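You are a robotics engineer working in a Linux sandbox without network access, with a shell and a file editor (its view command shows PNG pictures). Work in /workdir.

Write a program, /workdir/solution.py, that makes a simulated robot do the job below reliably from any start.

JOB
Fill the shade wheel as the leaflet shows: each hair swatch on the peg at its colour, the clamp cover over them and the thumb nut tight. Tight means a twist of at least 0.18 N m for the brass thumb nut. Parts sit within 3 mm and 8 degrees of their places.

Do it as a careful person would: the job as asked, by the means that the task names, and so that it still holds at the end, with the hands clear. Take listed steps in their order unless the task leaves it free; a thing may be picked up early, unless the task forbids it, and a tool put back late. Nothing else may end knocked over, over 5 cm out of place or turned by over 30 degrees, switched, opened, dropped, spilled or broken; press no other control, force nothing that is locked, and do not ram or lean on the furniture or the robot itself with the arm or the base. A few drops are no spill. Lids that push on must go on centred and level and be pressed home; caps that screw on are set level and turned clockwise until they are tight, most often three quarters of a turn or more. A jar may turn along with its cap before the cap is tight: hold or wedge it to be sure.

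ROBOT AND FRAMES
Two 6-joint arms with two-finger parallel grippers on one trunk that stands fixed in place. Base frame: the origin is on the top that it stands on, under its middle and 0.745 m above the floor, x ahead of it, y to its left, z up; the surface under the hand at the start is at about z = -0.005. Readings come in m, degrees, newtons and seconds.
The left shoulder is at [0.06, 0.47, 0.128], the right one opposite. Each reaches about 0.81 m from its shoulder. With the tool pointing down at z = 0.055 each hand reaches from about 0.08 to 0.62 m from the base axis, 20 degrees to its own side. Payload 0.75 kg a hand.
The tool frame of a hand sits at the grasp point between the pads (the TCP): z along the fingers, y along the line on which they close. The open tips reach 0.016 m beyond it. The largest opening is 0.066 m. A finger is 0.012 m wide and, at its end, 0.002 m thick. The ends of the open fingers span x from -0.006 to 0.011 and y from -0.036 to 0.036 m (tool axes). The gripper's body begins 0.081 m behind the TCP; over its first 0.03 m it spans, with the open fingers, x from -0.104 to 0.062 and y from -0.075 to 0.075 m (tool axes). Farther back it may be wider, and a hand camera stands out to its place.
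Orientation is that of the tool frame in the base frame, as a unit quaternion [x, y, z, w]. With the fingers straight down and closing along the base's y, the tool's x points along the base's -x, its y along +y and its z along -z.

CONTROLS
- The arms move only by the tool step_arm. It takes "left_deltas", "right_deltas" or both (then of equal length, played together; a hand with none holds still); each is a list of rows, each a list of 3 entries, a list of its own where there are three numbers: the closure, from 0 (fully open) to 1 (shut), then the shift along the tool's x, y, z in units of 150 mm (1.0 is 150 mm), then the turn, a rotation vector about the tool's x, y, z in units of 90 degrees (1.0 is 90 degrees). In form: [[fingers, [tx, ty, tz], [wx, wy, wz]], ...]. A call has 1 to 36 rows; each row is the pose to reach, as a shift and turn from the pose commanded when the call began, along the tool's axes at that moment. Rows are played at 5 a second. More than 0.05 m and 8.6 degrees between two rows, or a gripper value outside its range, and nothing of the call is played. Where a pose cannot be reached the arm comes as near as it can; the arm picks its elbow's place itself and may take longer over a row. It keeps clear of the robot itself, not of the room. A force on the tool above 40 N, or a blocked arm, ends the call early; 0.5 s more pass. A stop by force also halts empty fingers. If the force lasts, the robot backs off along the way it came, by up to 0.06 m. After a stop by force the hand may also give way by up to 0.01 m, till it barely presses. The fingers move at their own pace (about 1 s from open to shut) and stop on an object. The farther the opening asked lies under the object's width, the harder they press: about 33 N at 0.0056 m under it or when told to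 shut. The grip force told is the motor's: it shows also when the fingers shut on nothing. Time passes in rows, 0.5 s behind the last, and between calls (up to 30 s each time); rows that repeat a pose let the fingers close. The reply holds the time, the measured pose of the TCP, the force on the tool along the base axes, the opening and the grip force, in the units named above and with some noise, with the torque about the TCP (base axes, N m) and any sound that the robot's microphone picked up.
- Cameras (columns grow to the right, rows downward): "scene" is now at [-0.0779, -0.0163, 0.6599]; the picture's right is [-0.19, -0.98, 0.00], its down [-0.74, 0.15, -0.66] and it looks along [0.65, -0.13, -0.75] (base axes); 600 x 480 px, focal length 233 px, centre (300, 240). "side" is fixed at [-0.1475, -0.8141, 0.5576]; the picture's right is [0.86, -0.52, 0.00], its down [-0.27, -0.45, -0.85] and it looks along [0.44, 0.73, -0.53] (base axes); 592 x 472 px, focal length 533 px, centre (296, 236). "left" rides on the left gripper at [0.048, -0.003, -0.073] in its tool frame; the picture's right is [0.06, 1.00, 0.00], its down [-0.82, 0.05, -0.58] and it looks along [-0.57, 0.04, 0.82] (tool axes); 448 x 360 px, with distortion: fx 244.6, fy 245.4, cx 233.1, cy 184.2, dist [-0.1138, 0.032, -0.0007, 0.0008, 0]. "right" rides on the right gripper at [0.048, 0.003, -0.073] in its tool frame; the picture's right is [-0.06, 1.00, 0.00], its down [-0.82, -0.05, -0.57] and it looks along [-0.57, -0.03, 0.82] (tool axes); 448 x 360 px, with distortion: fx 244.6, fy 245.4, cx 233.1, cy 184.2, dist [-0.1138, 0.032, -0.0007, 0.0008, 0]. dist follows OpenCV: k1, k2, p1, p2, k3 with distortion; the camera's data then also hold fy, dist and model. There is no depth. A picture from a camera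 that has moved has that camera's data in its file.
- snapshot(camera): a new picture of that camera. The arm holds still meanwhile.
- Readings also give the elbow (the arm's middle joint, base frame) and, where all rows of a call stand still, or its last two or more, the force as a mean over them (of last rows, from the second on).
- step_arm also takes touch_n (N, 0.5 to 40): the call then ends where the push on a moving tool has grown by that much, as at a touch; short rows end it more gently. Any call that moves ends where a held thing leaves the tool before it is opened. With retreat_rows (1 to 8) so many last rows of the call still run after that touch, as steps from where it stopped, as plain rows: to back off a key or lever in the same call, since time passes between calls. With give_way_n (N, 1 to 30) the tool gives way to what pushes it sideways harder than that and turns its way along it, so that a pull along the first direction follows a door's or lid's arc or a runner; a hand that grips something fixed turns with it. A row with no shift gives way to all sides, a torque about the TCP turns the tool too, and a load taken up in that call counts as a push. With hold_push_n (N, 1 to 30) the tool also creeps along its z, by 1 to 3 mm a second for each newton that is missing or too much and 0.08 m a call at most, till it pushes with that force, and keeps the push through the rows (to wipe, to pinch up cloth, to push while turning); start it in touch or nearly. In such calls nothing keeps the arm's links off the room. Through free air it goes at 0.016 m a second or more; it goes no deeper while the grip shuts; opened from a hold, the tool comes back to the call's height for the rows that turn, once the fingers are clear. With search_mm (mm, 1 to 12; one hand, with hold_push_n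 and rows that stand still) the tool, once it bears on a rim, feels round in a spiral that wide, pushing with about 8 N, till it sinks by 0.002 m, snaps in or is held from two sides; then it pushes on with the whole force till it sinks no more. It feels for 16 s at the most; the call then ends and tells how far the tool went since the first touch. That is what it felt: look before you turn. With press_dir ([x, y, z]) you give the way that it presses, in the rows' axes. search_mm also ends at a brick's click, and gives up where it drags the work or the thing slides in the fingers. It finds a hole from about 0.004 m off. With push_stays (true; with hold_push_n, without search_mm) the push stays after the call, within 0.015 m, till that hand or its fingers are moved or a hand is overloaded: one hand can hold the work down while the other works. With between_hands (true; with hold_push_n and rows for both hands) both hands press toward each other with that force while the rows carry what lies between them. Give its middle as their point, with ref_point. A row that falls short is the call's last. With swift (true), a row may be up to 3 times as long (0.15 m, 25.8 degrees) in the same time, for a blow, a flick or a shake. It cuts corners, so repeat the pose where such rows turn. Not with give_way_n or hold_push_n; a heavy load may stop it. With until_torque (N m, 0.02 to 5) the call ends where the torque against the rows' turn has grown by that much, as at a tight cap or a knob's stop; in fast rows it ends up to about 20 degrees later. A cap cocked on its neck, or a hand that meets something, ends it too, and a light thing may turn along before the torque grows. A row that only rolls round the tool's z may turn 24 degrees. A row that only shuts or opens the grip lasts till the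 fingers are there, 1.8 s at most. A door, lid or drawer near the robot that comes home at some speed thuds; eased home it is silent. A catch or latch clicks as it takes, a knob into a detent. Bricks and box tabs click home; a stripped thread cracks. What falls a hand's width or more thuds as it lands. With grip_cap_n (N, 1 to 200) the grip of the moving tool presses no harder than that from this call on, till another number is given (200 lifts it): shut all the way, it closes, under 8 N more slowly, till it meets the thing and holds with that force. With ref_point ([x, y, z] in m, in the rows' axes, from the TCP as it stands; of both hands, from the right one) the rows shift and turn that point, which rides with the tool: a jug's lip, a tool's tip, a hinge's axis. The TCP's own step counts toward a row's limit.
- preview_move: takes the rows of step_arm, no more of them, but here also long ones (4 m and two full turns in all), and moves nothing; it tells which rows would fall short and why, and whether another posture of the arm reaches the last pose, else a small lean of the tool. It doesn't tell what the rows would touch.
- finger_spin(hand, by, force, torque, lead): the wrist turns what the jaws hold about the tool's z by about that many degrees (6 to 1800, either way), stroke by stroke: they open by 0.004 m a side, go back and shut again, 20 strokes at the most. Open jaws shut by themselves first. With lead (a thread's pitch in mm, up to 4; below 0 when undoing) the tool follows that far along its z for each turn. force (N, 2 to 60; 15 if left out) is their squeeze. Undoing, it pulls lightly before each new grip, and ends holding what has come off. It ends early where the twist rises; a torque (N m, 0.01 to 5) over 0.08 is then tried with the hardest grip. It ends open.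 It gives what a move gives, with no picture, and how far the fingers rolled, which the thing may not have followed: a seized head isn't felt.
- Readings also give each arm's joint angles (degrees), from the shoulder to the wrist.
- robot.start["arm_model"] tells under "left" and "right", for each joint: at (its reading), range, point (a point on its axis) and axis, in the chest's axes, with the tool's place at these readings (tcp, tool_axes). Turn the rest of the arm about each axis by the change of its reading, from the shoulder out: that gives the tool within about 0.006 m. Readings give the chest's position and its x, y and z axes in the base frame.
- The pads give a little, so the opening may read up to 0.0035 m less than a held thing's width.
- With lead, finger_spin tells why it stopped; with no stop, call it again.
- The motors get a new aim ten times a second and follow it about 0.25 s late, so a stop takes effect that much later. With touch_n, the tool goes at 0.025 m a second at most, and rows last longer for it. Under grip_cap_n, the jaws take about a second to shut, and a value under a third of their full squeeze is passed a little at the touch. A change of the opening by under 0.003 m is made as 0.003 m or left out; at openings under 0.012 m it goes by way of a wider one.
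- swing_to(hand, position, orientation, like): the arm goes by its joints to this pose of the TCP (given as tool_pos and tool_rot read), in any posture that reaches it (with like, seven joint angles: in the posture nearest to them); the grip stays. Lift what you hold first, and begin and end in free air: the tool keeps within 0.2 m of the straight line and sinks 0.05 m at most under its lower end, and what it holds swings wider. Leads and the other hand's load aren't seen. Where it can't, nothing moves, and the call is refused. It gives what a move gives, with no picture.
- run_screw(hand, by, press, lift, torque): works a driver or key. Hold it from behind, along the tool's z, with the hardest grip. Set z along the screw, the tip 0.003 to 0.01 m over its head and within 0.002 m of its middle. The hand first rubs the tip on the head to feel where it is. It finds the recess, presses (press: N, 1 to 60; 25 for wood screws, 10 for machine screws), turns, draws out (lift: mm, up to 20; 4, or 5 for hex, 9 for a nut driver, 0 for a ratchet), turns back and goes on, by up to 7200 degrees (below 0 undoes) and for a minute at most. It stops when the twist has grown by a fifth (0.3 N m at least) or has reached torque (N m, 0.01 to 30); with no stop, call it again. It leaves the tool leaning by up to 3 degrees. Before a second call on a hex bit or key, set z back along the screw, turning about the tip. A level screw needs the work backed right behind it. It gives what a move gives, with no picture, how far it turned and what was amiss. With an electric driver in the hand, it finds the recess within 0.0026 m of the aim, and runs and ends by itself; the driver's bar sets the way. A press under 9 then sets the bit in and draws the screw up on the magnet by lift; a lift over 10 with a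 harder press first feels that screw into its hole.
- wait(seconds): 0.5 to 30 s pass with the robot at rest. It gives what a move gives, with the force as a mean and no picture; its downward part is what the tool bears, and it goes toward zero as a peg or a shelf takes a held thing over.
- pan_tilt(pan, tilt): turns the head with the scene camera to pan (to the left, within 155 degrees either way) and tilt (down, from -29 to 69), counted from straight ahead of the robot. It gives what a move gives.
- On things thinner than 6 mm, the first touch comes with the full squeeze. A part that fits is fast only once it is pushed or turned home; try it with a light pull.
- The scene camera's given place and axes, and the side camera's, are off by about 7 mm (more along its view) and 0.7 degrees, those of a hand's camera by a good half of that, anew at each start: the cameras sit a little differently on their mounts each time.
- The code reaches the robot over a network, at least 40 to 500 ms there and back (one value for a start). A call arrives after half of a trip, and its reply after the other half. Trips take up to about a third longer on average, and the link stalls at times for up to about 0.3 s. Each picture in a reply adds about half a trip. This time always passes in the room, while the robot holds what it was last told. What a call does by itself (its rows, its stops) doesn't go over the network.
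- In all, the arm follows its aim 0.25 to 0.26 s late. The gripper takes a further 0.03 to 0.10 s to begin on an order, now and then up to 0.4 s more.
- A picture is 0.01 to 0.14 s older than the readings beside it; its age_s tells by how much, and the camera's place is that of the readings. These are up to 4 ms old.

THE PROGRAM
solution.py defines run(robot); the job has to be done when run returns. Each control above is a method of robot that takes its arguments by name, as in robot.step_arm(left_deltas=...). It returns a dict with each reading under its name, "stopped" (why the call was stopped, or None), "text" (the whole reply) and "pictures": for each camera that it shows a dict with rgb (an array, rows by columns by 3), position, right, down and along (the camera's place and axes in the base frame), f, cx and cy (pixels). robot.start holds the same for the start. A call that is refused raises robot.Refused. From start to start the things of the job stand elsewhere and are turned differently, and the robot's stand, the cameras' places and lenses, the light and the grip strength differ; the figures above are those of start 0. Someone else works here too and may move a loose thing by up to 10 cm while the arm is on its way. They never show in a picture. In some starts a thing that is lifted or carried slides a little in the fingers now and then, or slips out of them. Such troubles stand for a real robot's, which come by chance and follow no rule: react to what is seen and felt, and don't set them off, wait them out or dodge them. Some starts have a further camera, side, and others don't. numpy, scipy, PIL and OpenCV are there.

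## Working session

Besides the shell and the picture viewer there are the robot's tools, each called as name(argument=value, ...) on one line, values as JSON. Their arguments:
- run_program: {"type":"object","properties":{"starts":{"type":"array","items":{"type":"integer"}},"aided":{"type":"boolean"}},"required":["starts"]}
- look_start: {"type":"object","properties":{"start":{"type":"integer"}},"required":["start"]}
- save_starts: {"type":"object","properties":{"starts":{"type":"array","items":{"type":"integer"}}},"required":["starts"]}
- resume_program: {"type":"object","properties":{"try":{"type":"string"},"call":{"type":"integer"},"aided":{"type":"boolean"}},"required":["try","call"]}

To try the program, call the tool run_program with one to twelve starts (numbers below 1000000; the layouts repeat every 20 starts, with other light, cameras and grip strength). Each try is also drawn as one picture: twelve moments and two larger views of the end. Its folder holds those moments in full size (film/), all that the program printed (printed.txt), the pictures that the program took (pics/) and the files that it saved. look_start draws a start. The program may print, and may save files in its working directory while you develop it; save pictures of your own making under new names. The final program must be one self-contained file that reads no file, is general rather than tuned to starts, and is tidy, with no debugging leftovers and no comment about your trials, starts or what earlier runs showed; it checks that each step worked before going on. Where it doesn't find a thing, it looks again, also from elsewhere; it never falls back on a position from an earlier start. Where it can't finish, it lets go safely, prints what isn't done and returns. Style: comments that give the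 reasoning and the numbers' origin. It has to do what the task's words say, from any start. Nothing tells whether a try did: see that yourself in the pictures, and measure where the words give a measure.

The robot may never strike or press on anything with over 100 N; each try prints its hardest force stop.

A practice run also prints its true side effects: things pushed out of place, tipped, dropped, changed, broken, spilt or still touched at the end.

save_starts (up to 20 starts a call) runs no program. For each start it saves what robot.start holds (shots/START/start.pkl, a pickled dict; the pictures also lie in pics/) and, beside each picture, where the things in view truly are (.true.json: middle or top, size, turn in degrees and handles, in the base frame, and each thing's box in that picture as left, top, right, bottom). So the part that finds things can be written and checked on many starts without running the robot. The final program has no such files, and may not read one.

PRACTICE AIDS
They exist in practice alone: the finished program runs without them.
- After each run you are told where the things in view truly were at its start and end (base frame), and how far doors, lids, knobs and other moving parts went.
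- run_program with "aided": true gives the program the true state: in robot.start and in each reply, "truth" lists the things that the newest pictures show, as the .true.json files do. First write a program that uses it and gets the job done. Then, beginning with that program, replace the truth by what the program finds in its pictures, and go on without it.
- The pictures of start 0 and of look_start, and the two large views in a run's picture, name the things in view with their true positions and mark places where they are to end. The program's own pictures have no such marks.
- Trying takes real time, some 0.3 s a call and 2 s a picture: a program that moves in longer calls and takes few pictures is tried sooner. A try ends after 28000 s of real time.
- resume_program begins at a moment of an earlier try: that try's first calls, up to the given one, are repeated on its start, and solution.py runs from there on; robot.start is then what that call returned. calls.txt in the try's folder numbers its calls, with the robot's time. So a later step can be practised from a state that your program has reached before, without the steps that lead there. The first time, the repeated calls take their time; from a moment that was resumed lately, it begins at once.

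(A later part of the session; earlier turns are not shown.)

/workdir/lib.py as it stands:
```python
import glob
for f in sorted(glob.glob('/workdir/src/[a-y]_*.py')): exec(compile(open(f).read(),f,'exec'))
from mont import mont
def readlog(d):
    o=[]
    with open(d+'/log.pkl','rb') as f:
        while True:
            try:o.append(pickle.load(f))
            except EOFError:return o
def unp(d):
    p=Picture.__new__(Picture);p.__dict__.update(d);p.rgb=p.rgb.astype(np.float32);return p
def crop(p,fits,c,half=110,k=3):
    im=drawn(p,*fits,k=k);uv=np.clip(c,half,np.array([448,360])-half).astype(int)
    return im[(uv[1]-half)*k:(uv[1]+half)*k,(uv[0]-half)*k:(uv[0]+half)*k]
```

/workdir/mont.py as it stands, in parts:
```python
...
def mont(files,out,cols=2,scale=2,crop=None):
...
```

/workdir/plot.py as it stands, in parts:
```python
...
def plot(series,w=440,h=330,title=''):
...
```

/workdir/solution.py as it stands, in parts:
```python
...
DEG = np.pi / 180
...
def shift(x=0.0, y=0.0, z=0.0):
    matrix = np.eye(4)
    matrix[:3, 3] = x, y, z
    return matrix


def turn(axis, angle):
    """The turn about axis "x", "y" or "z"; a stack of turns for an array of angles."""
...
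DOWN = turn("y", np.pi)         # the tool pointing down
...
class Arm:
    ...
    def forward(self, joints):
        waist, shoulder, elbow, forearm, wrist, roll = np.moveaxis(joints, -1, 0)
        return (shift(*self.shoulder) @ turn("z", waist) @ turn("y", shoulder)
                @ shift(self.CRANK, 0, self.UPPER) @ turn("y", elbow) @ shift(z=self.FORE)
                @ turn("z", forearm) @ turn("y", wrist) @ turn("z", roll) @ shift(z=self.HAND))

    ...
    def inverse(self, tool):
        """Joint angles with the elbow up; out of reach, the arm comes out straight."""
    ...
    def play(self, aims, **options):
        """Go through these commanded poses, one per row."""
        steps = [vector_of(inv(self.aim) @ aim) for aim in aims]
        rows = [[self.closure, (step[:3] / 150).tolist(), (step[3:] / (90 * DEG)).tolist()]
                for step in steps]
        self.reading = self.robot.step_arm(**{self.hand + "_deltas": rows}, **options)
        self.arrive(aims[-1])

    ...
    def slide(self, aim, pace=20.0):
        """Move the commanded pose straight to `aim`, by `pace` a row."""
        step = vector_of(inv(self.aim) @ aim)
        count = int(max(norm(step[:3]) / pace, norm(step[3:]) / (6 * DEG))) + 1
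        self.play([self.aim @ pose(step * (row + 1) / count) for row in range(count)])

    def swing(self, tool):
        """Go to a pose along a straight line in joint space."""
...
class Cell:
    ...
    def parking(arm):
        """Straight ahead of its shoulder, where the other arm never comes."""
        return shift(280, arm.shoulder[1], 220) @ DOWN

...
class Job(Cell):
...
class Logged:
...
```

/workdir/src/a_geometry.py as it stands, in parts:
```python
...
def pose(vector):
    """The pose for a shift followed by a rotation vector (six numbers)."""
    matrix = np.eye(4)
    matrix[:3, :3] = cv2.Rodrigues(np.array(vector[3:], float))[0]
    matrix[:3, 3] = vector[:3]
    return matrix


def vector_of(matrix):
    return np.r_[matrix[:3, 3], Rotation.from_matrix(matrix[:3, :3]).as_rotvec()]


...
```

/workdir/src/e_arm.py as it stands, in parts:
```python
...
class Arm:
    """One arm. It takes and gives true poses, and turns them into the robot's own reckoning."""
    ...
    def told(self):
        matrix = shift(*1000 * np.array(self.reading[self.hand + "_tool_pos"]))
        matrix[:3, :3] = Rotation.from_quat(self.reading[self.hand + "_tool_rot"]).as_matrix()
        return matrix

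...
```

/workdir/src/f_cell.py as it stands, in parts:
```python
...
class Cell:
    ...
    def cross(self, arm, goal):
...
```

```bash
cd /workdir && cat m8.py plot.py mont.py && sed -n 1,400p runs/010_start0/notes.txt | grep -n "plan" ; sed -n 14,75p runs/010_start0/notes.txt | cut -c1-190
```

```text
from lib import *
class R: pass
L=readlog('runs/010_start0');r=R();r.start=L[0][2]
print(L[75][2]['text'][:900])
A={h:Arm(r,h) for h in('left','right')};D=[]
for i,(n,k,rep) in enumerate(L):
    if n=='swing_to':
        h=k['hand'];a=A[h];a.aim=shift(*1000*np.array(k['position']));a.aim[:3,:3]=Rotation.from_quat(k['orientation']).as_matrix();st=None
    elif n=='step_arm':
        h=[x for x in k if 'deltas' in x][0].split('_')[0];a=A[h];row=k[h+'_deltas'][-1];st=np.r_[np.array(row[1])*150,np.array(row[2])*90*DEG];a.aim=a.aim@pose(st)
    else: continue
    a.reading=rep;q=a.inverse(a.told());T=a.forward(q)
    J=np.array([np.r_[(a.forward(q+e)-T)[:3,3]/1000,Rotation.from_matrix(a.forward(q+e)[:3,:3]@T[:3,:3].T).as_rotvec()]/1e-6 for e in np.eye(6)*1e-6]).T
    D.append(dict(i=i,h=h,st=st,aim=a.aim,q=q,qa=a.inverse(a.aim),J=J,F=np.array(rep[h+'_contact_force']),M=np.array(rep[h+'_ft_torque']),T=T,n=len(k.get(h+'_deltas',[]))))
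pickle.dump(D,open('D.pkl','wb'))
for d,p in zip(D[1:],D):
    if 68<d['i']<88 or 150<d['i']<164:
        t=d['J'].T@np.r_[d['F'],np.cross(-0.2*d['T'][:3,2],d['F'])];t2=d['J'][3:].T@d['M']
        print(d['i'],d['n'],'-' if d['st'] is None else d['st'][:3],'dqa',((d['qa']-p['qa'])/DEG)[[0,1,2,4]],'dq',((d['q']-p['q'])/DEG)[[0,1,2,4]],'e',((d['qa']-d['q'])/DEG)[[0,1,2,4]],'t',-np.r_[t[:3],t2[4]])
import numpy as np,cv2
def plot(series,w=440,h=330,title=''):
    im=np.full((h,w,3),255,np.uint8);X=np.concatenate([s[0] for s in series]);Y=np.concatenate([s[1] for s in series])
    x0,x1,y0,y1=X.min(),X.max()+1e-9,Y.min(),Y.max()+1e-9
    f=lambda x,y:(int(45+(x-x0)/(x1-x0)*(w-55)),int(h-20-(y-y0)/(y1-y0)*(h-35)))
    for t in np.linspace(0,1,5):
        y=y0+t*(y1-y0);x=x0+t*(x1-x0);cv2.line(im,f(x0,y),f(x1,y),(225,)*3);cv2.line(im,f(x,y0),f(x,y1),(225,)*3)
        cv2.putText(im,'%.2f'%y,(0,f(x0,y)[1]+4),0,0.4,(0,0,0));cv2.putText(im,'%.2f'%x,(f(x,y0)[0]-25,h-4),0,0.4,(0,0,0))
    for s,c in zip(series,[(200,0,0),(0,0,220),(0,150,0),(150,0,150),(0,150,150),(200,150,0)]):
        P=[f(x,y) for x,y in zip(s[0],s[1])]
        for i,p in enumerate(P):
            cv2.circle(im,p,2,c,-1)
            if i and len(s)<3:cv2.line(im,P[i-1],p,c,1,cv2.LINE_AA)
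    cv2.putText(im,title,(50,12),0,0.45,(0,0,0));return im
import sys
from PIL import Image, ImageDraw
def mont(files,out,cols=2,scale=2,crop=None):
    ims=[Image.open(f).convert('RGB') if isinstance(f,str) else Image.fromarray(f) for f in files]
    if crop: ims=[i.crop(crop) for i in ims]
    w,h=int(ims[0].width*scale),int(ims[0].height*scale)
    rows=(len(ims)+cols-1)//cols
    im=Image.new('RGB',(w*cols,h*rows))
    for k,i in enumerate(ims):
        i=i.resize((w,h),Image.LANCZOS)
        if isinstance(files[k],str): ImageDraw.Draw(i).text((2,2),files[k].split('/')[-1],fill=(255,0,0))
        im.paste(i,((k%cols)*w,(k//cols)*h))
    im.save(out)
if __name__=='__main__':
    mont(sys.argv[4:],sys.argv[1],int(sys.argv[2]),float(sys.argv[3]))
21:[31 64s] plan red swatch right (5, False) 0.00
44:[55 88s] plan orange swatch right (5, False) 0.00
89:[99 132s] plan yellow swatch left (30, False) 3.06
122:[134 167s] plan green swatch right (5, False) 0.03
152:[167 200s] plan teal swatch left (5, False) 0.01
179:[197 230s] plan blue swatch left (5, False) 1.74
212:[232 264s] plan purple swatch right (5, False) 0.00
243:[266 297s] plan pink swatch left (-20, False) 3.20
271:[297 329s] plan white swatch right (5, False) 0.00
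297:[326 358s] plan grey swatch right (5, False) 0.00
322:[353 385s] plan brown swatch left (-20, False) 3.30
[31 64s] spotted red swatch [ 222.89 -301.97    8.14    0.00    0.00   -6.93] [1.0]
[31 64s] spotted orange swatch [ 204.60 -450.67    7.80    0.00    0.00   -6.99] [0.78]
[31 64s] spotted green swatch [ 198.66 -500.17    8.29    0.00    0.00   -6.45] [0.84]
[31 64s] spotted purple swatch [ 216.71 -351.46    7.54    0.00    0.00   -6.85] [0.96]
[31 64s] spotted white swatch [ 228.51 -251.65    6.26    0.00    0.00   -7.02] [0.88]
[31 64s] spotted grey swatch [ 210.57 -401.15    7.88    0.00    0.00   -8.53] [0.73]
[31 64s] spotted thumb nut [ 380.09 -336.27   -0.49    0.00    0.00    0.00] [1.0]
[31 64s] plan red swatch right (5, False) 0.00
[34 68s] relocate [-0.57 -0.36 -0.38 -0.00  0.11 -0.14] 1.00 61 12.53
[36 70s] relocate [ 0.19  0.23  0.10 -0.01  0.07 -0.00] 0.98 56 12.62
[37 71s]    at 6 [-0.07 -0.09 -0.57] [2.50 1.20 6.50] [ 0.07 -0.10  0.48  0.15 -0.48 -0.39] [-0.01 -0.04  0.12]
[38 72s]    at 0 [0.07 0.31 0.45] [3.00 2.00 7.40] [ 0.11 -0.22  0.52  0.18 -0.56 -0.38] [0.14 0.04 0.17]
[39 73s] gripped 10.80 33.00
[40 73s] held [ 0.46 -0.14  0.60  0.02  0.36  0.09] 0.92 34 10.80
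[44 80s] held [ 0.19 -0.06 -0.00  0.12 -0.12 -0.11] 0.76 29 10.80
[44 80s] wheel [ 0.21 -0.05  0.01 -0.09  0.07  0.01] 1.00 120
[46 82s]    at 13.00 [ 0.03 -0.19 -0.55] [0.60 4.20 6.90] [ 0.10  0.05 -0.04 -0.32 -0.14  0.37] [ 0.42 -0.04 -0.28]
[47 82s] held [-0.02  0.06 -0.04  0.01 -0.00 -0.05] 0.97 37 10.80
[47 82s] wheel [ 0.32  0.08 -0.09  0.02  0.02  0.01] 0.98 115
[48 83s]    at 9.00 [-0.17 -0.17  0.91] [2.00 4.10 6.20] [ 0.12 -0.05 -0.08 -0.31  0.00  0.48] [ 0.52  0.02 -0.31]
[49 83s] held [-0.04  0.06  0.05 -0.01  0.01 -0.02] 0.97 37 10.80
[49 83s] wheel [ 0.47  0.04 -0.14  0.01 -0.02  0.04] 0.97 112
[49 83s] PROBE [-0.05  0.01  8.13 -0.43  0.10  0.27]
[50 84s]    at 4.00 [0.22 0.34 0.16] [1.90 4.00 6.80] [ 0.16 -0.01 -0.16 -0.44  0.02  0.59] [ 0.51 -0.08 -0.28]
[51 85s]    at 0.30 [ 0.19 -0.34 -0.15] [2.00 4.40 6.20] [ 0.10 -0.13  0.07 -0.42 -0.21  0.43] [ 0.38 -0.07 -0.16]
[52 85s] held [-0.19  0.05  0.44  0.01  0.17 -0.04] 0.92 35 10.80
[52 85s] wheel [ 0.01  0.09 -0.02 -0.04  0.02  0.01] 0.98 107
[52 85s] PROBE [-0.22 -0.34  0.75 -0.35  0.19  0.15]
[55 88s] wheel [ 0.47  0.05 -0.09 -0.06  0.03  0.14] 0.99 114
[55 88s] SEATED red swatch [-0.07 -0.41  0.20 -0.29  0.68  0.21] 1.00 57
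[55 88s] plan orange swatch right (5, False) 0.00
[59 93s] relocate [ 0.22 -0.32  0.04  0.01  0.02  0.03] 0.95 58 12.61
[61 95s] relocate [-0.02 -0.03 -0.27  0.00  0.03 -0.06] 1.00 57 12.34
[62 96s]    at 6 [ 0.31 -0.38 -0.57] [2.80 1.50 7.40] [-0.59  0.04  0.29  0.26 -0.29 -0.89] [ 0.24 -0.16 -0.02]
[63 97s]    at 0 [ 0.98 -0.33 -0.14] [2.20 2.00 8.50] [-0.71  0.27  0.13  0.25 -0.37 -1.02] [ 0.28 -0.17  0.03]
[64 98s]    at 0 [1.07 0.28 0.66] [1.70 2.00 8.40] [-0.65  0.36 -0.13  0.26 -0.20 -0.97] [ 0.28 -0.18  0.04]
[65 99s]    at 0 [1.29 0.27 0.94] [-2.80  0.90  4.20] [-0.58  0.34 -0.38  0.25 -0.04 -0.89] [ 0.29 -0.06  0.04]
[66 100s] gripped 10.80 32.70
[67 100s] held [ 0.61 -0.02  0.33 -0.03 -0.18 -0.01] 1.00 36 10.80
[71 106s] held [-0.98 -0.03  1.43  0.06  0.21  0.01] 0.72 26 10.80
[71 106s] wheel [ 0.30 -0.02 -0.01  0.03  0.12  0.13] 1.00 152
[73 108s]    at 13.00 [-0.23 -0.01 -0.50] [1.70 4.70 5.70] [ 0.20 -0.46  0.45 -0.02 -0.59  0.37] [-0.17  0.36 -0.16]
[74 108s] held [ 0.75  0.03 -0.30 -0.05  0.36 -0.10] 0.92 33 10.80
[74 108s] wheel [0.20 0.12 0.04 0.01 0.01 0.11] 0.99 133
[75 110s]    at 9.00 [ 0.67 -1.22 -0.59] [1.70 3.70 6.40] [ 0.08 -0.61  0.81 -0.03 -0.82  0.28] [-0.09  0.84 -0.06]
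[76 110s]    at 9.00 [1.17 0.49 2.06] [1.70 7.00 6.20] [-0.04 -0.75  0.62 -0.02 -0.72  0.24] [-0.31  0.91 -0.16]
[77 111s]    at 9.00 [0.71 0.85 2.16] [-0.40  0.40  1.80] [-0.09 -0.73  0.14 -0.00 -0.29  0.01] [-0.31  0.91 -0.05]
[78 112s]    at 9.00 [0.39 1.35 2.24] [ -4.00 -12.00  -1.90] [-0.10 -0.64 -0.47  0.02  0.14  0.40] [-0.39  0.94 -0.53]
[79 113s]    at 9.00 [-0.03  1.49  0.22] [ -6.30 -17.30  -2.60] [-0.03 -0.53 -0.70  0.02  0.13 -0.01] [-0.53  0.97 -0.08]
[80 114s]    at 9.00 [-0.85 -0.25 -2.46] [ -5.00 -18.10  -3.80] [ 0.06 -0.36 -0.48  0.01 -0.14  0.13] [-0.42  0.93 -0.09]
[81 115s]    at 9.00 [-0.94 -0.52 -2.23] [-0.50 -2.80  3.50] [ 0.15 -0.29 -0.14 -0.01 -0.42  0.17] [-0.31  0.89  0.03]
[82 116s]    at 9.00 [-0.52 -2.09 -0.97] [1.30 4.70 7.00] [ 0.14 -0.38  0.23 -0.01 -0.35  0.17] [0.01 0.80 0.05]
[83 116s] held [ 0.03  0.03 -0.11 -0.05 -0.05 -0.07] 0.92 33 10.80
[83 116s] wheel [ 0.22  0.09  0.19  0.03 -0.01  0.11] 0.96 129
[83 116s] PROBE [ 0.59 -1.74  9.89 -0.10  0.76 -0.21]
[84 117s]    at 4.00 [-0.02 -0.35 -0.55] [1.50 4.80 6.30] [ 0.13 -0.34  0.28 -0.02 -0.34  0.06] [0.12 0.79 0.21]
[85 118s]    at 0.30 [ 0.23  0.12 -1.36] [ 2.60  9.20 12.00] [ 0.11 -0.20  0.32 -0.02 -0.51  0.17] [0.12 0.79 0.12]
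[86 119s]    at 0.30 [ 0.23  0.12 -1.36] [ 1.20  5.30 12.00] [ 0.09 -0.07  0.38 -0.03 -0.70  0.18] [0.12 0.79 0.12]
[87 120s]    at 0.30 [ 0.21 -0.11 -1.34] [ 1.50  6.90 16.90] [ 0.06  0.10  0.37 -0.04 -0.75  0.16] [0.23 0.76 0.12]
[88 120s] held [-0.11  0.11  0.28 -0.10  0.31 -0.18] 0.92 33 10.80
[88 120s] wheel [ 0.20 -0.07 -0.13  0.03  0.02  0.14] 0.96 124
[88 120s] PROBE [-0.07  0.02  2.13 -0.34  1.07 -0.37]
```

```bash
cd /workdir && cat > exp3.py <<'EOF'
def run(robot):
    robot = Logged(robot); t0=time.time()
    j = Job(robot); a=j.arms[0]
    j.arms[1].swing(j.parking(j.arms[1]))
    a.swing(shift(330,60,170)@DOWN)
    q=a.inverse(a.aim)
    def go(dq,n=1):
        nonlocal q
        a.play([a.forward(q+np.array(dq)*DEG*(i+1)/n) for i in range(n)]); q=q+np.array(dq)*DEG
    one=np.array([1,1,-1,1,1,1.])
    go(2*one,2)
    for i in range(3): go(0*one)
    for i in range(25): go(0.03*one)
    for i in range(30): go(-0.08*one)
    for i in range(12): go(0.25*one)
    for i in range(12): go(-0.25*one,4)
    a.slide(shift(z=-15)@a.aim)
    for i in range(15): a.slide(shift(z=-1)@a.aim)
    for i in range(8): a.slide(shift(z=-3)@a.aim)
    print(time.time()-t0)
EOF
cat src/[a-y]_*.py exp3.py > solution.py
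```

```text
(no output)
```

run_program(starts=[0], aided=true)

```text
start 0: the program ran to its end; ended at 108 s after 109 calls; force stops 0; side effects: none; picture: runs/011_start0/film.png
truly, at the start (base frame, m): shade wheel stand middle [0.273, -0.068, 0.034], turned 86.0 degrees; red hair swatch middle [0.265, -0.307, 0.012], turned -7.0 degrees; orange hair swatch middle [0.247, -0.456, 0.012], turned -7.0 degrees; yellow hair swatch middle [0.29, 0.218, 0.012], turned -4.0 degrees; green hair swatch middle [0.242, -0.506, 0.012], turned -7.0 degrees; teal hair swatch middle [0.3, 0.368, 0.012], turned -4.0 degrees; blue hair swatch middle [0.284, 0.119, 0.012], turned -4.0 degrees; purple hair swatch middle [0.259, -0.357, 0.012], turned -7.0 degrees; pink hair swatch middle [0.293, 0.268, 0.012], turned -4.0 degrees; white hair swatch middle [0.27, -0.258, 0.012], turned -7.0 degrees; grey hair swatch middle [0.253, -0.407, 0.012], turned -7.0 degrees; brown hair swatch middle [0.296, 0.318, 0.012], turned -4.0 degrees; black hair swatch middle [0.287, 0.168, 0.012], turned -4.0 degrees; clamp cover middle [0.407, 0.176, 0.009], turned -94.0 degrees; brass thumb nut middle [0.381, -0.336, 0.009], turned -97.0 degrees; cream parts board middle [0.345, 0.24, 0.001], turned -94.0 degrees
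truly, at the end (base frame, m): shade wheel stand middle [0.273, -0.068, 0.034], turned 86.0 degrees; red hair swatch middle [0.265, -0.307, 0.012], turned -7.0 degrees; orange hair swatch middle [0.247, -0.456, 0.012], turned -7.0 degrees; yellow hair swatch middle [0.29, 0.218, 0.012], turned -4.0 degrees; green hair swatch middle [0.242, -0.506, 0.012], turned -7.0 degrees; teal hair swatch middle [0.3, 0.368, 0.012], turned -4.0 degrees; blue hair swatch middle [0.284, 0.119, 0.012], turned -4.0 degrees; purple hair swatch middle [0.259, -0.357, 0.012], turned -7.0 degrees; pink hair swatch middle [0.293, 0.268, 0.012], turned -4.0 degrees; white hair swatch middle [0.27, -0.258, 0.012], turned -7.0 degrees; grey hair swatch middle [0.253, -0.407, 0.012], turned -7.0 degrees; brown hair swatch middle [0.296, 0.318, 0.012], turned -4.0 degrees; black hair swatch middle [0.287, 0.168, 0.012], turned -4.0 degrees; clamp cover middle [0.407, 0.176, 0.009], turned -94.0 degrees; brass thumb nut middle [0.381, -0.336, 0.009], turned -97.0 degrees; cream parts board middle [0.345, 0.24, 0.001], turned -94.0 degrees
62.006858348846436
```

```bash
cd /workdir && cat > moves.py <<'EOF'
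from lib import *
class R: pass
def moves(run):
  L=readlog(run);r=R();r.start=L[0][2]
  A={h:Arm(r,h) for h in('left','right')};D=[]
  for i,(n,k,rep) in enumerate(L):
    if isinstance(rep,str): continue
    if n=='swing_to':
        h=k['hand'];a=A[h];a.aim=shift(*1000*np.array(k['position']));a.aim[:3,:3]=Rotation.from_quat(k['orientation']).as_matrix();st=None
    elif n=='step_arm':
        h=[x for x in k if 'deltas' in x][0].split('_')[0];a=A[h];row=k[h+'_deltas'][-1];st=np.r_[np.array(row[1])*150,np.array(row[2])*90*DEG];a.aim=a.aim@pose(st)
    else: continue
    a.reading=rep;q=a.inverse(a.told());T=a.forward(q)
    J=np.array([np.r_[(a.forward(q+e)-T)[:3,3]/1000,Rotation.from_matrix(a.forward(q+e)[:3,:3]@T[:3,:3].T).as_rotvec()]/1e-6 for e in np.eye(6)*1e-6]).T
    D.append(dict(i=i,h=h,st=st,aim=a.aim,q=q,qa=a.inverse(a.aim),J=J,F=np.array(rep[h+'_contact_force']),M=np.array(rep[h+'_ft_torque']),T=T,n=len(k.get(h+'_deltas',[])),qr=np.array(rep[h+'_joint angles'])[a.REAL_JOINTS]*a.signs,el=np.array(rep[h+'_elbow'])*1000,rep={k:v for k,v in rep.items() if k!='pictures'}))
  return D,A
EOF
cat > m9.py <<'EOF'
from moves import *
from plot import plot
D,A=moves('runs/011_start0');D=D[2:]
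ims=[]
S=D[:83]
for j in range(6):
    ims.append(plot([(np.array([d['qa'][j] for d in s])/DEG,np.array([d['q'][j] for d in s])/DEG) for s in (S[:29],S[28:59],S[58:71],S[70:])],title='j%d q vs aim'%j))
mont(ims,'v/a.png',3,1)
for d in D[82:]: print(d['i'],d['aim'][:3,3]-d['T'][:3,3],d['F'],(d['qa']-d['q'])/DEG)
print(D[5]['rep']['text'])
EOF
python3 m9.py
```

```text
85 [-2.85 -1.16 22.84] [ 11.70 -16.60  -0.20] [-0.29 -2.81  0.24 -0.15 -0.47 -0.29]
86 [-2.65 -0.66 18.44] [ 13.40 -19.30   3.20] [-0.24 -2.62  0.77 -0.14 -0.79 -0.24]
87 [-2.05 -1.06 19.64] [ 14.10 -20.10   2.20] [-0.22 -2.62  0.54 -0.11 -0.71 -0.22]
88 [-1.65 -1.36 21.04] [ 14.30 -20.40   2.90] [-0.18 -2.63  0.28 -0.17 -0.54 -0.17]
89 [-1.35 -1.26 20.84] [ 14.40 -19.90   2.30] [-0.15 -2.61  0.29 -0.17 -0.57 -0.13]
90 [-0.75 -1.16 20.84] [ 14.20 -19.60   3.20] [-0.08 -2.57  0.21 -0.16 -0.54 -0.07]
91 [-0.85 -1.06 21.24] [ 14.00 -20.10   1.30] [-0.09 -2.62  0.22 -0.16 -0.49 -0.07]
92 [-0.85 -1.06 20.64] [ 13.90 -20.40   1.80] [-0.09 -2.61  0.33 -0.16 -0.60 -0.07]
93 [-0.85 -1.16 21.24] [ 13.90 -20.00   2.40] [-0.09 -2.62  0.22 -0.16 -0.49 -0.08]
94 [-0.75 -0.86 20.74] [ 14.00 -20.50   2.90] [-0.09 -2.58  0.26 -0.10 -0.47 -0.08]
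95 [-0.65 -1.26 20.54] [ 13.40 -19.90   2.40] [-0.10 -2.50  0.16 -0.10 -0.45 -0.09]
96 [-0.45 -1.56 21.24] [ 13.90 -19.80   1.60] [-0.08 -2.52  0.05 -0.16 -0.43 -0.06]
97 [-0.55 -1.46 20.24] [  8.30 -12.60   0.60] [-0.08 -2.53  0.27 -0.16 -0.63 -0.07]
98 [-0.15 -1.86 21.24] [ 13.70 -19.80   1.60] [-0.07 -2.44 -0.07 -0.16 -0.37 -0.05]
99 [-0.25 -1.66 20.24] [ 10.30 -13.90  -0.30] [-0.07 -2.48  0.17 -0.16 -0.59 -0.05]
100 [-0.95 -0.96 19.14] [ 12.30 -17.00   1.80] [-0.10 -2.47  0.39 -0.13 -0.55 -0.09]
101 [-0.75 -1.36 19.44] [  9.60 -13.70   1.40] [-0.08 -2.46  0.32 -0.20 -0.58 -0.06]
102 [-0.35 -1.66 20.24] [ 12.60 -17.30   2.50] [-0.06 -2.41  0.07 -0.20 -0.39 -0.04]
103 [-0.65 -1.86 18.94] [ 12.00 -17.80   3.10] [-0.10 -2.39  0.29 -0.20 -0.63 -0.08]
104 [-0.55 -1.16 17.14] [ 10.90 -15.70   2.70] [-0.06 -2.28  0.45 -0.16 -0.65 -0.04]
105 [-0.25 -1.96 17.64] [ 11.50 -16.50   2.10] [-0.09 -2.13  0.11 -0.16 -0.46 -0.06]
106 [-0.35 -1.96 16.94] [ 10.90 -14.50   2.00] [-0.08 -2.02  0.07 -0.20 -0.36 -0.05]
107 [-0.65 -1.76 15.74] [  9.00 -12.10   2.10] [-0.12 -2.00  0.26 -0.13 -0.48 -0.10]
108 [ 0.05 -2.36 15.94] [  9.40 -16.30   1.80] [-0.11 -1.95  0.14 -0.10 -0.57 -0.09]
109 [-0.35 -2.16 14.54] [ 10.00 -12.50   3.10] [-0.15 -1.81  0.18 -0.07 -0.50 -0.14]
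time_s: 9.2
left_tool_pos: [0.3496, 0.0744, 0.1575]
left_tool_rot: [0.001, 1.0, 0.03, 0.001]
left_contact_force: [-10.9, 15.1, -4.8]
left_ft_torque: [-0.32, -0.12, 0.05]
left_opening: 0.066
left_finger_force: 0.1
left_joint angles: [54.6, 29.5, 0.0, 61.0, -2.0, 92.1, 54.4]
left_elbow: [0.1761, 0.3071, 0.3601]
right_tool_pos: [0.2809, -0.4695, 0.216]
right_tool_rot: [-0.001, 1.0, 0.0, -0.011]
right_contact_force: [11.2, 1.0, 8.3]
right_ft_torque: [0.06, 0.33, 0.0]
right_opening: 0.066
right_finger_force: 0.0
right_joint angles: [0.1, -25.3, 0.0, 117.0, 0.0, 89.6, 0.0]
right_elbow: [-0.0141, -0.4698, 0.425]
left joints allow a turn about the tool's z of: [230.0, -120.0]
chest position: [0.0001, -0.0001, 0.1282]
chest axes: [[1.0, 0.0, 0.0], [0.0, 1.0, 0.0], [0.0, 0.0, 1.0]]
head pan, tilt: [-11.2, 48.6]
```

View /workdir/v/a.png

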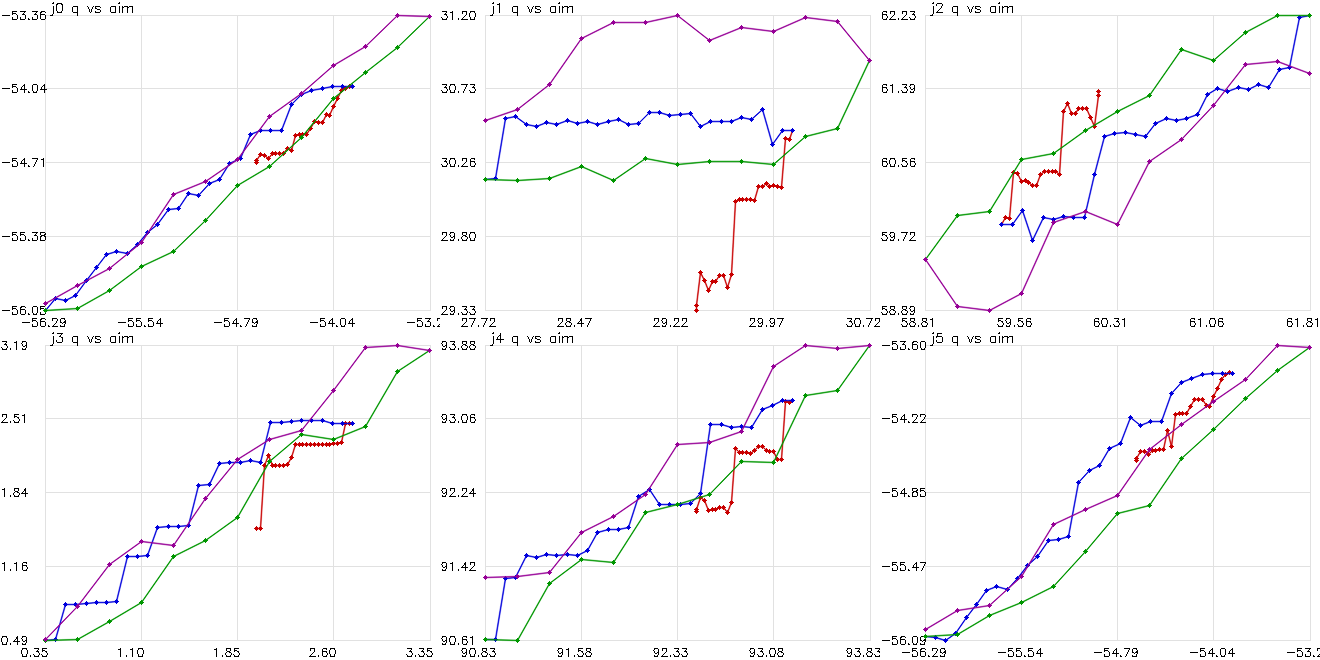

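```bash
cd /workdir && cat > m9.py <<'EOF'
from moves import *
from plot import plot
D,A=moves('runs/011_start0');D=D[2:]
T0=D[0]['aim']
for d in D[:45]:
    t=d['J'].T@np.r_[d['F'],np.cross(-0.2*d['T'][:3,2],d['F'])];t2=d['J'][3:].T@d['M']
    print(d['i'],vector_of(inv(T0)@d['aim'])/U,vector_of(inv(T0)@d['T'])/U,-np.r_[t[:3],t2[3:]])
EOF
python3 m9.py
```

```text
3 [0.00 0.00 0.00 0.00 0.00 0.00] [ 3.50  0.54  5.94 -0.30  0.81  0.19] [ 0.10  1.79 -1.93  0.13  0.32  0.02]
4 [0.00 0.00 0.00 0.00 0.00 0.00] [ 3.30  0.54  5.95 -0.30  0.81  0.19] [ 0.55  1.66 -2.05  0.13  0.34  0.02]
5 [0.00 0.00 0.00 0.00 0.00 0.00] [ 3.30  0.54  5.95 -0.30  0.81  0.19] [ 0.57  2.09 -1.81  0.14  0.33  0.02]
6 [0.00 0.00 0.00 0.00 0.00 0.00] [ 3.30  0.54  5.95 -0.30  0.81  0.19] [ 0.54  1.46 -2.20  0.15  0.33  0.04]
7 [-0.30  0.19  0.11 -0.04 -0.01 -0.00] [ 2.40  0.14  5.93 -0.30  0.81  0.19] [ 0.12  2.05 -2.04  0.13  0.31  0.05]
8 [-0.60  0.39  0.22 -0.08 -0.01 -0.00] [ 0.99  1.43  6.01 -0.65  0.35  0.18] [ 0.08  1.87 -1.49  0.09  0.33  0.06]
9 [-0.91  0.58  0.33 -0.13 -0.02 -0.00] [ 0.89  1.53  6.01 -0.65  0.24  0.17] [-0.41  1.64 -1.58  0.11  0.35  0.02]
10 [-1.21  0.77  0.44 -0.17 -0.02 -0.01] [ 0.90  1.51  6.51 -0.65  0.35  0.18] [-0.01  2.18 -1.41  0.09  0.19 -0.01]
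11 [-1.51  0.97  0.54 -0.21 -0.03 -0.01] [ 0.90  1.51  6.51 -0.65  0.35  0.18] [ 0.31  2.11 -0.43  0.11  0.15  0.02]
12 [-1.81  1.16  0.65 -0.25 -0.03 -0.01] [ 0.80  1.41  6.51 -0.65  0.35  0.18] [ 0.25  2.12 -1.99  0.12  0.33 -0.00]
13 [-2.11  1.36  0.76 -0.29 -0.04 -0.01] [ 0.80  1.41  6.51 -0.65  0.35  0.18] [ 0.10  2.04 -1.84  0.11  0.31  0.03]
14 [-2.41  1.55  0.87 -0.34 -0.04 -0.01] [ 0.60  1.91  6.53 -0.65  0.35  0.29] [ 0.34  2.10  0.28  0.13 -0.18  0.06]
15 [-2.71  1.75  0.98 -0.38 -0.05 -0.01] [ 0.60  1.90  6.73 -0.76  0.35  0.18] [ 0.50  2.42 -0.99  0.09 -0.01  0.05]
16 [-3.01  1.94  1.09 -0.42 -0.05 -0.01] [-1.10  2.29  6.97 -1.11  0.47  0.30] [ 0.31  1.75 -2.03  0.12  0.33  0.05]
17 [-3.31  2.14  1.20 -0.46 -0.06 -0.01] [-1.20  2.27  7.27 -1.11  0.47  0.30] [ 0.16  1.95 -1.48  0.12  0.05  0.05]
18 [-3.61  2.34  1.30 -0.51 -0.06 -0.02] [-1.20  2.27  7.27 -1.11  0.47  0.30] [ 0.73  2.57 -1.28  0.13  0.09  0.03]
19 [-3.91  2.53  1.41 -0.55 -0.07 -0.02] [-1.20  2.27  7.27 -1.11  0.47  0.30] [ 0.44  1.92 -1.42  0.10  0.06  0.01]
20 [-4.21  2.73  1.52 -0.59 -0.07 -0.02] [-1.60  2.57  7.29 -1.11  0.47  0.30] [ 0.18  1.88  0.29  0.15 -0.28  0.06]
21 [-4.51  2.93  1.63 -0.63 -0.08 -0.02] [-2.00  2.88  7.10 -1.11  0.47  0.30] [ 0.54  1.63 -0.72  0.12  0.07  0.03]
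22 [-4.81  3.12  1.74 -0.67 -0.08 -0.02] [-2.20  2.57  7.19 -1.11  0.47  0.30] [ 0.17  1.49  1.57  0.07 -0.35  0.06]
23 [-5.11  3.32  1.85 -0.72 -0.09 -0.02] [-2.20  2.57  7.19 -1.11  0.47  0.30] [ 0.85  1.84  1.78  0.15 -0.32  0.02]
24 [-5.41  3.52  1.96 -0.76 -0.09 -0.03] [-2.69  2.86  7.51 -1.11  0.47  0.18] [ 0.51  1.43  1.88  0.14 -0.35  0.03]
25 [-5.71  3.72  2.06 -0.80 -0.10 -0.03] [-2.59  2.86  7.51 -1.11  0.47  0.18] [ 0.68  1.29  1.69  0.12 -0.31  0.05]
26 [-6.01  3.91  2.17 -0.84 -0.10 -0.03] [-3.20  3.26  7.53 -1.11  0.47  0.18] [ 0.62  1.64 -1.05  0.11  0.18  0.03]
27 [-6.31  4.11  2.28 -0.88 -0.11 -0.03] [-3.69  3.64  7.96 -1.11  0.47  0.18] [ 0.32  1.61 -1.18  0.12  0.17 -0.01]
28 [-6.61  4.31  2.39 -0.93 -0.11 -0.03] [-4.19  4.04  7.98 -1.11  0.47  0.18] [ 0.28  1.55 -1.18  0.14  0.22  0.04]
29 [-6.91  4.51  2.50 -0.97 -0.12 -0.03] [-4.69  4.74  7.92 -1.57  0.58  0.19] [ 0.41  1.25 -1.62  0.15  0.30  0.04]
30 [-7.20  4.71  2.60 -1.01 -0.12 -0.03] [-4.79  4.84  7.92 -1.57  0.58  0.19] [ 0.56  1.48 -1.19  0.10  0.25 -0.01]
31 [-7.50  4.91  2.71 -1.05 -0.13 -0.04] [-4.89  4.64  8.01 -1.57  0.58  0.19] [ 0.86  2.20 -1.83  0.08  0.33  0.04]
32 [-6.71  4.38  2.42 -0.94 -0.11 -0.03] [-4.89  4.64  8.01 -1.57  0.58  0.19] [ 0.27  1.44 -2.25  0.09  0.31  0.06]
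33 [-5.91  3.85  2.14 -0.83 -0.10 -0.03] [-4.69  4.94  8.03 -1.57  0.58  0.19] [-0.24  1.27 -1.92  0.14  0.31 -0.03]
34 [-5.11  3.32  1.85 -0.72 -0.09 -0.02] [-5.49  3.73  8.18 -1.45  0.47  0.18] [-0.05  0.69  1.60 -0.04 -0.35 -0.02]
35 [-4.31  2.80  1.56 -0.60 -0.08 -0.02] [-5.18  3.79  8.98 -1.45  0.47  0.18] [-0.40  0.23  0.46 -0.10 -0.17 -0.02]
36 [-3.51  2.27  1.27 -0.49 -0.06 -0.02] [-4.98  3.59  8.97 -1.45  0.47  0.18] [ 0.03  1.14  1.18 -0.09 -0.23 -0.03]
37 [-2.71  1.75  0.98 -0.38 -0.05 -0.01] [-4.28  3.19  8.94 -1.45  0.47  0.18] [-0.47  1.01  1.15 -0.13 -0.24 -0.05]
38 [-1.91  1.23  0.69 -0.27 -0.03 -0.01] [-2.58  2.00  8.77 -1.45  0.47  0.18] [-0.38  0.04  0.70 -0.10 -0.24 -0.02]
39 [-1.11  0.71  0.40 -0.15 -0.02 -0.00] [-2.58  2.00  8.77 -1.45  0.47  0.18] [-0.71  0.52  1.00 -0.12 -0.24 -0.03]
40 [-0.30  0.19  0.11 -0.04 -0.01 -0.00] [-2.06  0.38 11.09 -1.00  0.58  0.18] [-0.46 -0.34  1.68 -0.12 -0.30 -0.02]
41 [ 0.50 -0.32 -0.18  0.07  0.01  0.00] [-1.14  1.04 14.02 -1.34  0.81  0.31] [-0.28 -0.63  1.76 -0.10 -0.34 -0.08]
42 [ 1.31 -0.84 -0.47  0.18  0.02  0.01] [ 0.46 -0.06 14.05 -1.34  0.81  0.31] [-0.41 -1.29  0.01 -0.11  0.12 -0.05]
43 [ 2.12 -1.35 -0.76  0.29  0.04  0.01] [ 0.76 -0.26 14.04 -1.34  0.81  0.31] [-0.39 -1.48 -0.36 -0.15  0.11 -0.05]
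44 [ 2.93 -1.86 -1.05  0.41  0.06  0.01] [ 1.76 -1.06 14.09 -1.34  0.81  0.31] [-0.64 -1.01 -1.14 -0.13  0.26 -0.05]
45 [ 3.74 -2.36 -1.35  0.52  0.07  0.01] [ 2.86 -1.25 13.87 -1.34  1.04  0.31] [-0.60 -1.62 -1.78 -0.10  0.31 -0.00]
46 [ 4.55 -2.87 -1.64  0.63  0.09  0.02] [ 3.76 -1.56 14.05 -1.34  1.04  0.31] [-0.45 -1.32 -1.67 -0.11  0.37 -0.06]
47 [ 5.36 -3.37 -1.93  0.74  0.11  0.02] [ 4.17 -3.07 14.27 -0.88  1.16 -0.15] [-0.35 -1.99  1.34 -0.07 -0.32 -0.06]
```

```bash
cd /workdir && cat > exp3.py <<'EOF'
def run(robot):
    robot = Logged(robot); t0=time.time()
    j = Job(robot); a=j.arms[0]
    j.arms[1].swing(j.parking(j.arms[1]))
    a.swing(shift(330,60,170)@DOWN)
    q=a.inverse(a.aim)
    def go(dq,n=1):
        nonlocal q
        q=q+np.array(dq)*DEG; a.swing(a.forward(q))
    one=np.array([1,1,-1,1,1,1.])
    go(2*one,2)
    for i in range(3): go(0*one)
    for i in range(25): go(0.03*one)
    for i in range(30): go(-0.12*one)
    for i in range(12): go(0.35*one)
    for i in range(12): go(-0.35*one,4)
    print(time.time()-t0)
EOF
cat src/[a-y]_*.py exp3.py > solution.py
```

```text
(no output)
```

run_program(starts=[0], aided=true)

```text
start 0: the program ran to its end; ended at 78 s after 85 calls; force stops 0; side effects: none; picture: runs/012_start0/film.png
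truly, at the start (base frame, m): shade wheel stand middle [0.273, -0.068, 0.034], turned 86.0 degrees; red hair swatch middle [0.265, -0.307, 0.012], turned -7.0 degrees; orange hair swatch middle [0.247, -0.456, 0.012], turned -7.0 degrees; yellow hair swatch middle [0.29, 0.218, 0.012], turned -4.0 degrees; green hair swatch middle [0.242, -0.506, 0.012], turned -7.0 degrees; teal hair swatch middle [0.3, 0.368, 0.012], turned -4.0 degrees; blue hair swatch middle [0.284, 0.119, 0.012], turned -4.0 degrees; purple hair swatch middle [0.259, -0.357, 0.012], turned -7.0 degrees; pink hair swatch middle [0.293, 0.268, 0.012], turned -4.0 degrees; white hair swatch middle [0.27, -0.258, 0.012], turned -7.0 degrees; grey hair swatch middle [0.253, -0.407, 0.012], turned -7.0 degrees; brown hair swatch middle [0.296, 0.318, 0.012], turned -4.0 degrees; black hair swatch middle [0.287, 0.168, 0.012], turned -4.0 degrees; clamp cover middle [0.407, 0.176, 0.009], turned -94.0 degrees; brass thumb nut middle [0.381, -0.336, 0.009], turned -97.0 degrees; cream parts board middle [0.345, 0.24, 0.001], turned -94.0 degrees
truly, at the end (base frame, m): shade wheel stand middle [0.273, -0.068, 0.034], turned 86.0 degrees; red hair swatch middle [0.265, -0.307, 0.012], turned -7.0 degrees; orange hair swatch middle [0.247, -0.456, 0.012], turned -7.0 degrees; yellow hair swatch middle [0.29, 0.218, 0.012], turned -4.0 degrees; green hair swatch middle [0.242, -0.506, 0.012], turned -7.0 degrees; teal hair swatch middle [0.3, 0.368, 0.012], turned -4.0 degrees; blue hair swatch middle [0.284, 0.119, 0.012], turned -4.0 degrees; purple hair swatch middle [0.259, -0.357, 0.012], turned -7.0 degrees; pink hair swatch middle [0.293, 0.268, 0.012], turned -4.0 degrees; white hair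 swatch middle [0.27, -0.258, 0.012], turned -7.0 degrees; grey hair swatch middle [0.253, -0.407, 0.012], turned -7.0 degrees; brown hair swatch middle [0.296, 0.318, 0.012], turned -4.0 degrees; black hair swatch middle [0.287, 0.168, 0.012], turned -4.0 degrees; clamp cover middle [0.407, 0.176, 0.009], turned -94.0 degrees; brass thumb nut middle [0.381, -0.336, 0.009], turned -97.0 degrees; green parts board middle [0.309, -0.388, 0.001], turned -97.0 degrees
42.28654170036316
```

```bash
cd /workdir && cat > m9.py <<'EOF'
from moves import *
from plot import plot
D,A=moves('runs/012_start0');D=D[2:]
for d in D:
    t=d['J'].T@np.r_[d['F'],np.cross(-0.2*d['T'][:3,2],d['F'])];t2=d['J'][3:].T@d['M'];d['t']=-np.r_[t[:3],t2[3:]]
ims=[]
S=D[:83]
for j in range(6):
    ims.append(plot([(np.array([d['qa'][j] for d in s])/DEG,np.array([d['q'][j] for d in s])/DEG) for s in (S[:29],S[28:59],S[58:71],S[70:])],title='j%d q vs aim'%j,h=250))
for j in range(6):
    ims.append(plot([(np.array([d['qa'][j]-d['q'][j] for d in s])/DEG,np.array([d['t'][j] for d in s]),0) for s in (S[:29],S[28:59],S[58:71],S[70:])],title='j%d t vs e'%j,h=250))
mont(ims,'v/a.png',3,1)
print(D[5]['rep']['text'][-500:])
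EOF
python3 m9.py
```

```text
, 60.9, -1.8, 92.3, 54.7]
left_elbow: [0.175, 0.3058, 0.3591]
right_tool_pos: [0.2809, -0.4695, 0.216]
right_tool_rot: [-0.001, 1.0, 0.0, -0.011]
right_contact_force: [11.6, 1.1, 7.5]
right_ft_torque: [0.07, 0.34, 0.03]
right_opening: 0.066
right_finger_force: 0.1
right_joint angles: [0.1, -25.3, 0.0, 117.0, 0.0, 89.6, 0.0]
right_elbow: [-0.0141, -0.4698, 0.425]
chest position: [0.0001, -0.0001, 0.1282]
chest axes: [[1.0, 0.0, 0.0], [0.0, 1.0, 0.0], [0.0, 0.0, 1.0]]
head pan, tilt: [-11.2, 48.6]
```

View /workdir/v/a.png

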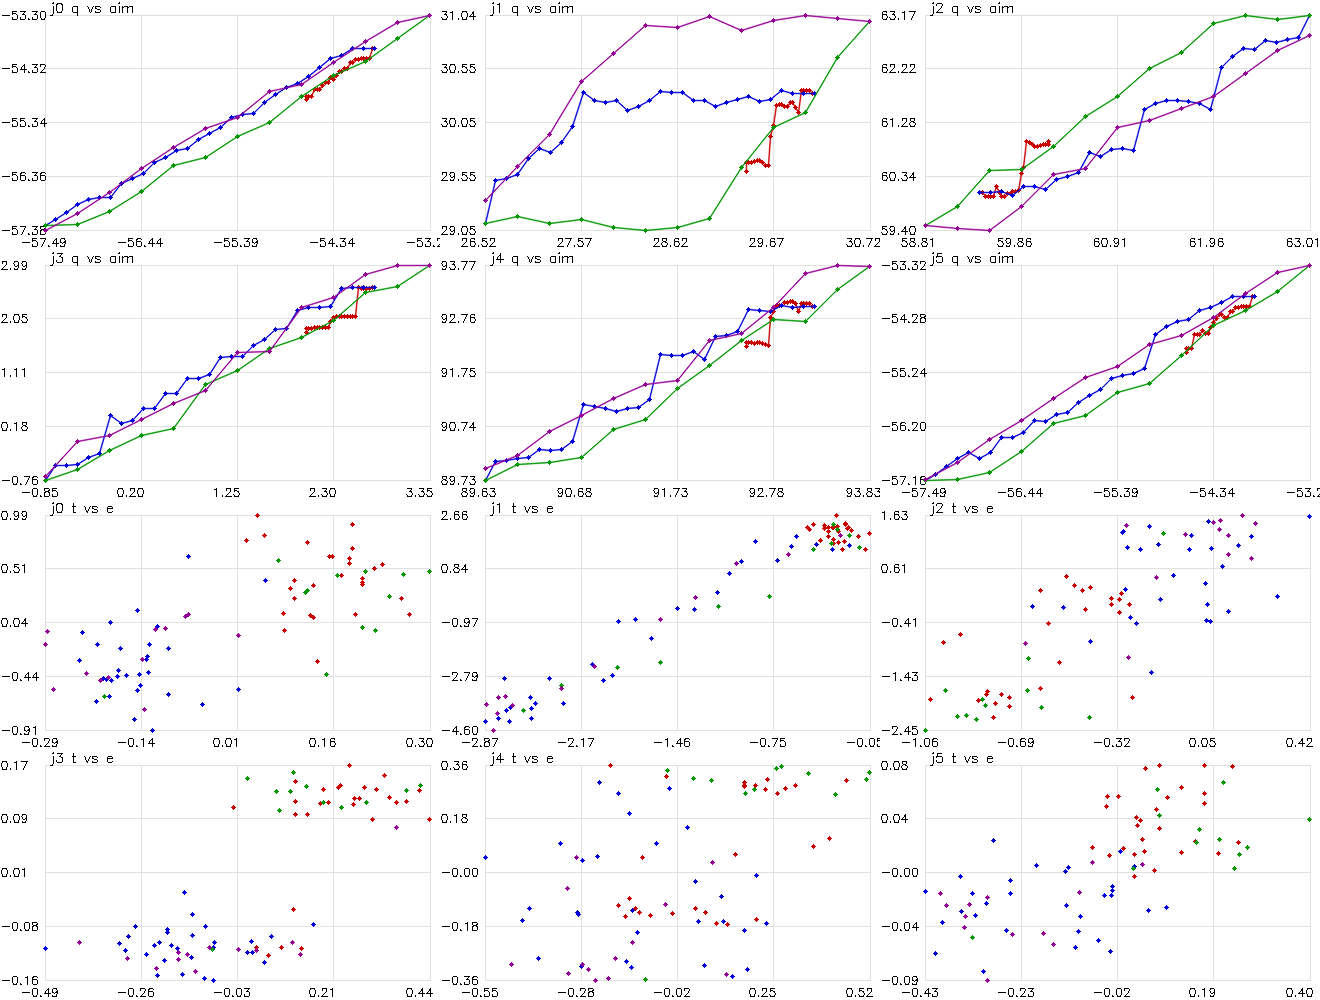

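```bash
cd /workdir && cat > exp3.py <<'EOF'
def run(robot):
    robot = Logged(robot); t0=time.time()
    j = Job(robot); a=j.arms[0]
    j.arms[1].swing(j.parking(j.arms[1]))
    a.swing(shift(330,60,170)@DOWN)
    q=a.inverse(a.aim)
    def go(dq,w=2):
        nonlocal q
        q=q+np.array(dq)*DEG; a.play([a.forward(q)@turn('z',w*DEG),a.forward(q)])
    one=np.array([1,1,-1,1,1,0.])
    go(2*one,2)
    for i in range(6): go(0*one)
    for i in range(22): go(0.03*one)
    for i in range(30): go(-0.12*one)
    for i in range(12): go(0.35*one)
    for i in range(12): go(-0.05*one,6)
    print(time.time()-t0)
EOF
cat src/[a-y]_*.py exp3.py > solution.py
```

```text
(no output)
```

run_program(starts=[0], aided=true)

```text
start 0: the program ran to its end; ended at 95 s after 85 calls; force stops 0; side effects: none; picture: runs/013_start0/film.png
truly, at the start (base frame, m): shade wheel stand middle [0.273, -0.068, 0.034], turned 86.0 degrees; red hair swatch middle [0.265, -0.307, 0.012], turned -7.0 degrees; orange hair swatch middle [0.247, -0.456, 0.012], turned -7.0 degrees; yellow hair swatch middle [0.29, 0.218, 0.012], turned -4.0 degrees; green hair swatch middle [0.242, -0.506, 0.012], turned -7.0 degrees; teal hair swatch middle [0.3, 0.368, 0.012], turned -4.0 degrees; blue hair swatch middle [0.284, 0.119, 0.012], turned -4.0 degrees; purple hair swatch middle [0.259, -0.357, 0.012], turned -7.0 degrees; pink hair swatch middle [0.293, 0.268, 0.012], turned -4.0 degrees; white hair swatch middle [0.27, -0.258, 0.012], turned -7.0 degrees; grey hair swatch middle [0.253, -0.407, 0.012], turned -7.0 degrees; brown hair swatch middle [0.296, 0.318, 0.012], turned -4.0 degrees; black hair swatch middle [0.287, 0.168, 0.012], turned -4.0 degrees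; clamp cover middle [0.407, 0.176, 0.009], turned -94.0 degrees; brass thumb nut middle [0.381, -0.336, 0.009], turned -97.0 degrees; cream parts board middle [0.345, 0.24, 0.001], turned -94.0 degrees
truly, at the end (base frame, m): shade wheel stand middle [0.273, -0.068, 0.034], turned 86.0 degrees; red hair swatch middle [0.265, -0.307, 0.012], turned -7.0 degrees; orange hair swatch middle [0.247, -0.456, 0.012], turned -7.0 degrees; yellow hair swatch middle [0.29, 0.218, 0.012], turned -4.0 degrees; green hair swatch middle [0.242, -0.506, 0.012], turned -7.0 degrees; teal hair swatch middle [0.3, 0.368, 0.012], turned -4.0 degrees; blue hair swatch middle [0.284, 0.119, 0.012], turned -4.0 degrees; purple hair swatch middle [0.259, -0.357, 0.012], turned -7.0 degrees; pink hair swatch middle [0.293, 0.268, 0.012], turned -4.0 degrees; white hair swatch middle [0.27, -0.258, 0.012], turned -7.0 degrees; grey hair swatch middle [0.253, -0.407, 0.012], turned -7.0 degrees; brown hair swatch middle [0.296, 0.318, 0.012], turned -4.0 degrees; black hair swatch middle [0.287, 0.168, 0.012], turned -4.0 degrees; clamp cover middle [0.407, 0.176, 0.009], turned -94.0 degrees; brass thumb nut middle [0.381, -0.336, 0.009], turned -97.0 degrees; cream parts board middle [0.345, 0.24, 0.001], turned -94.0 degrees
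51.529404163360596
```

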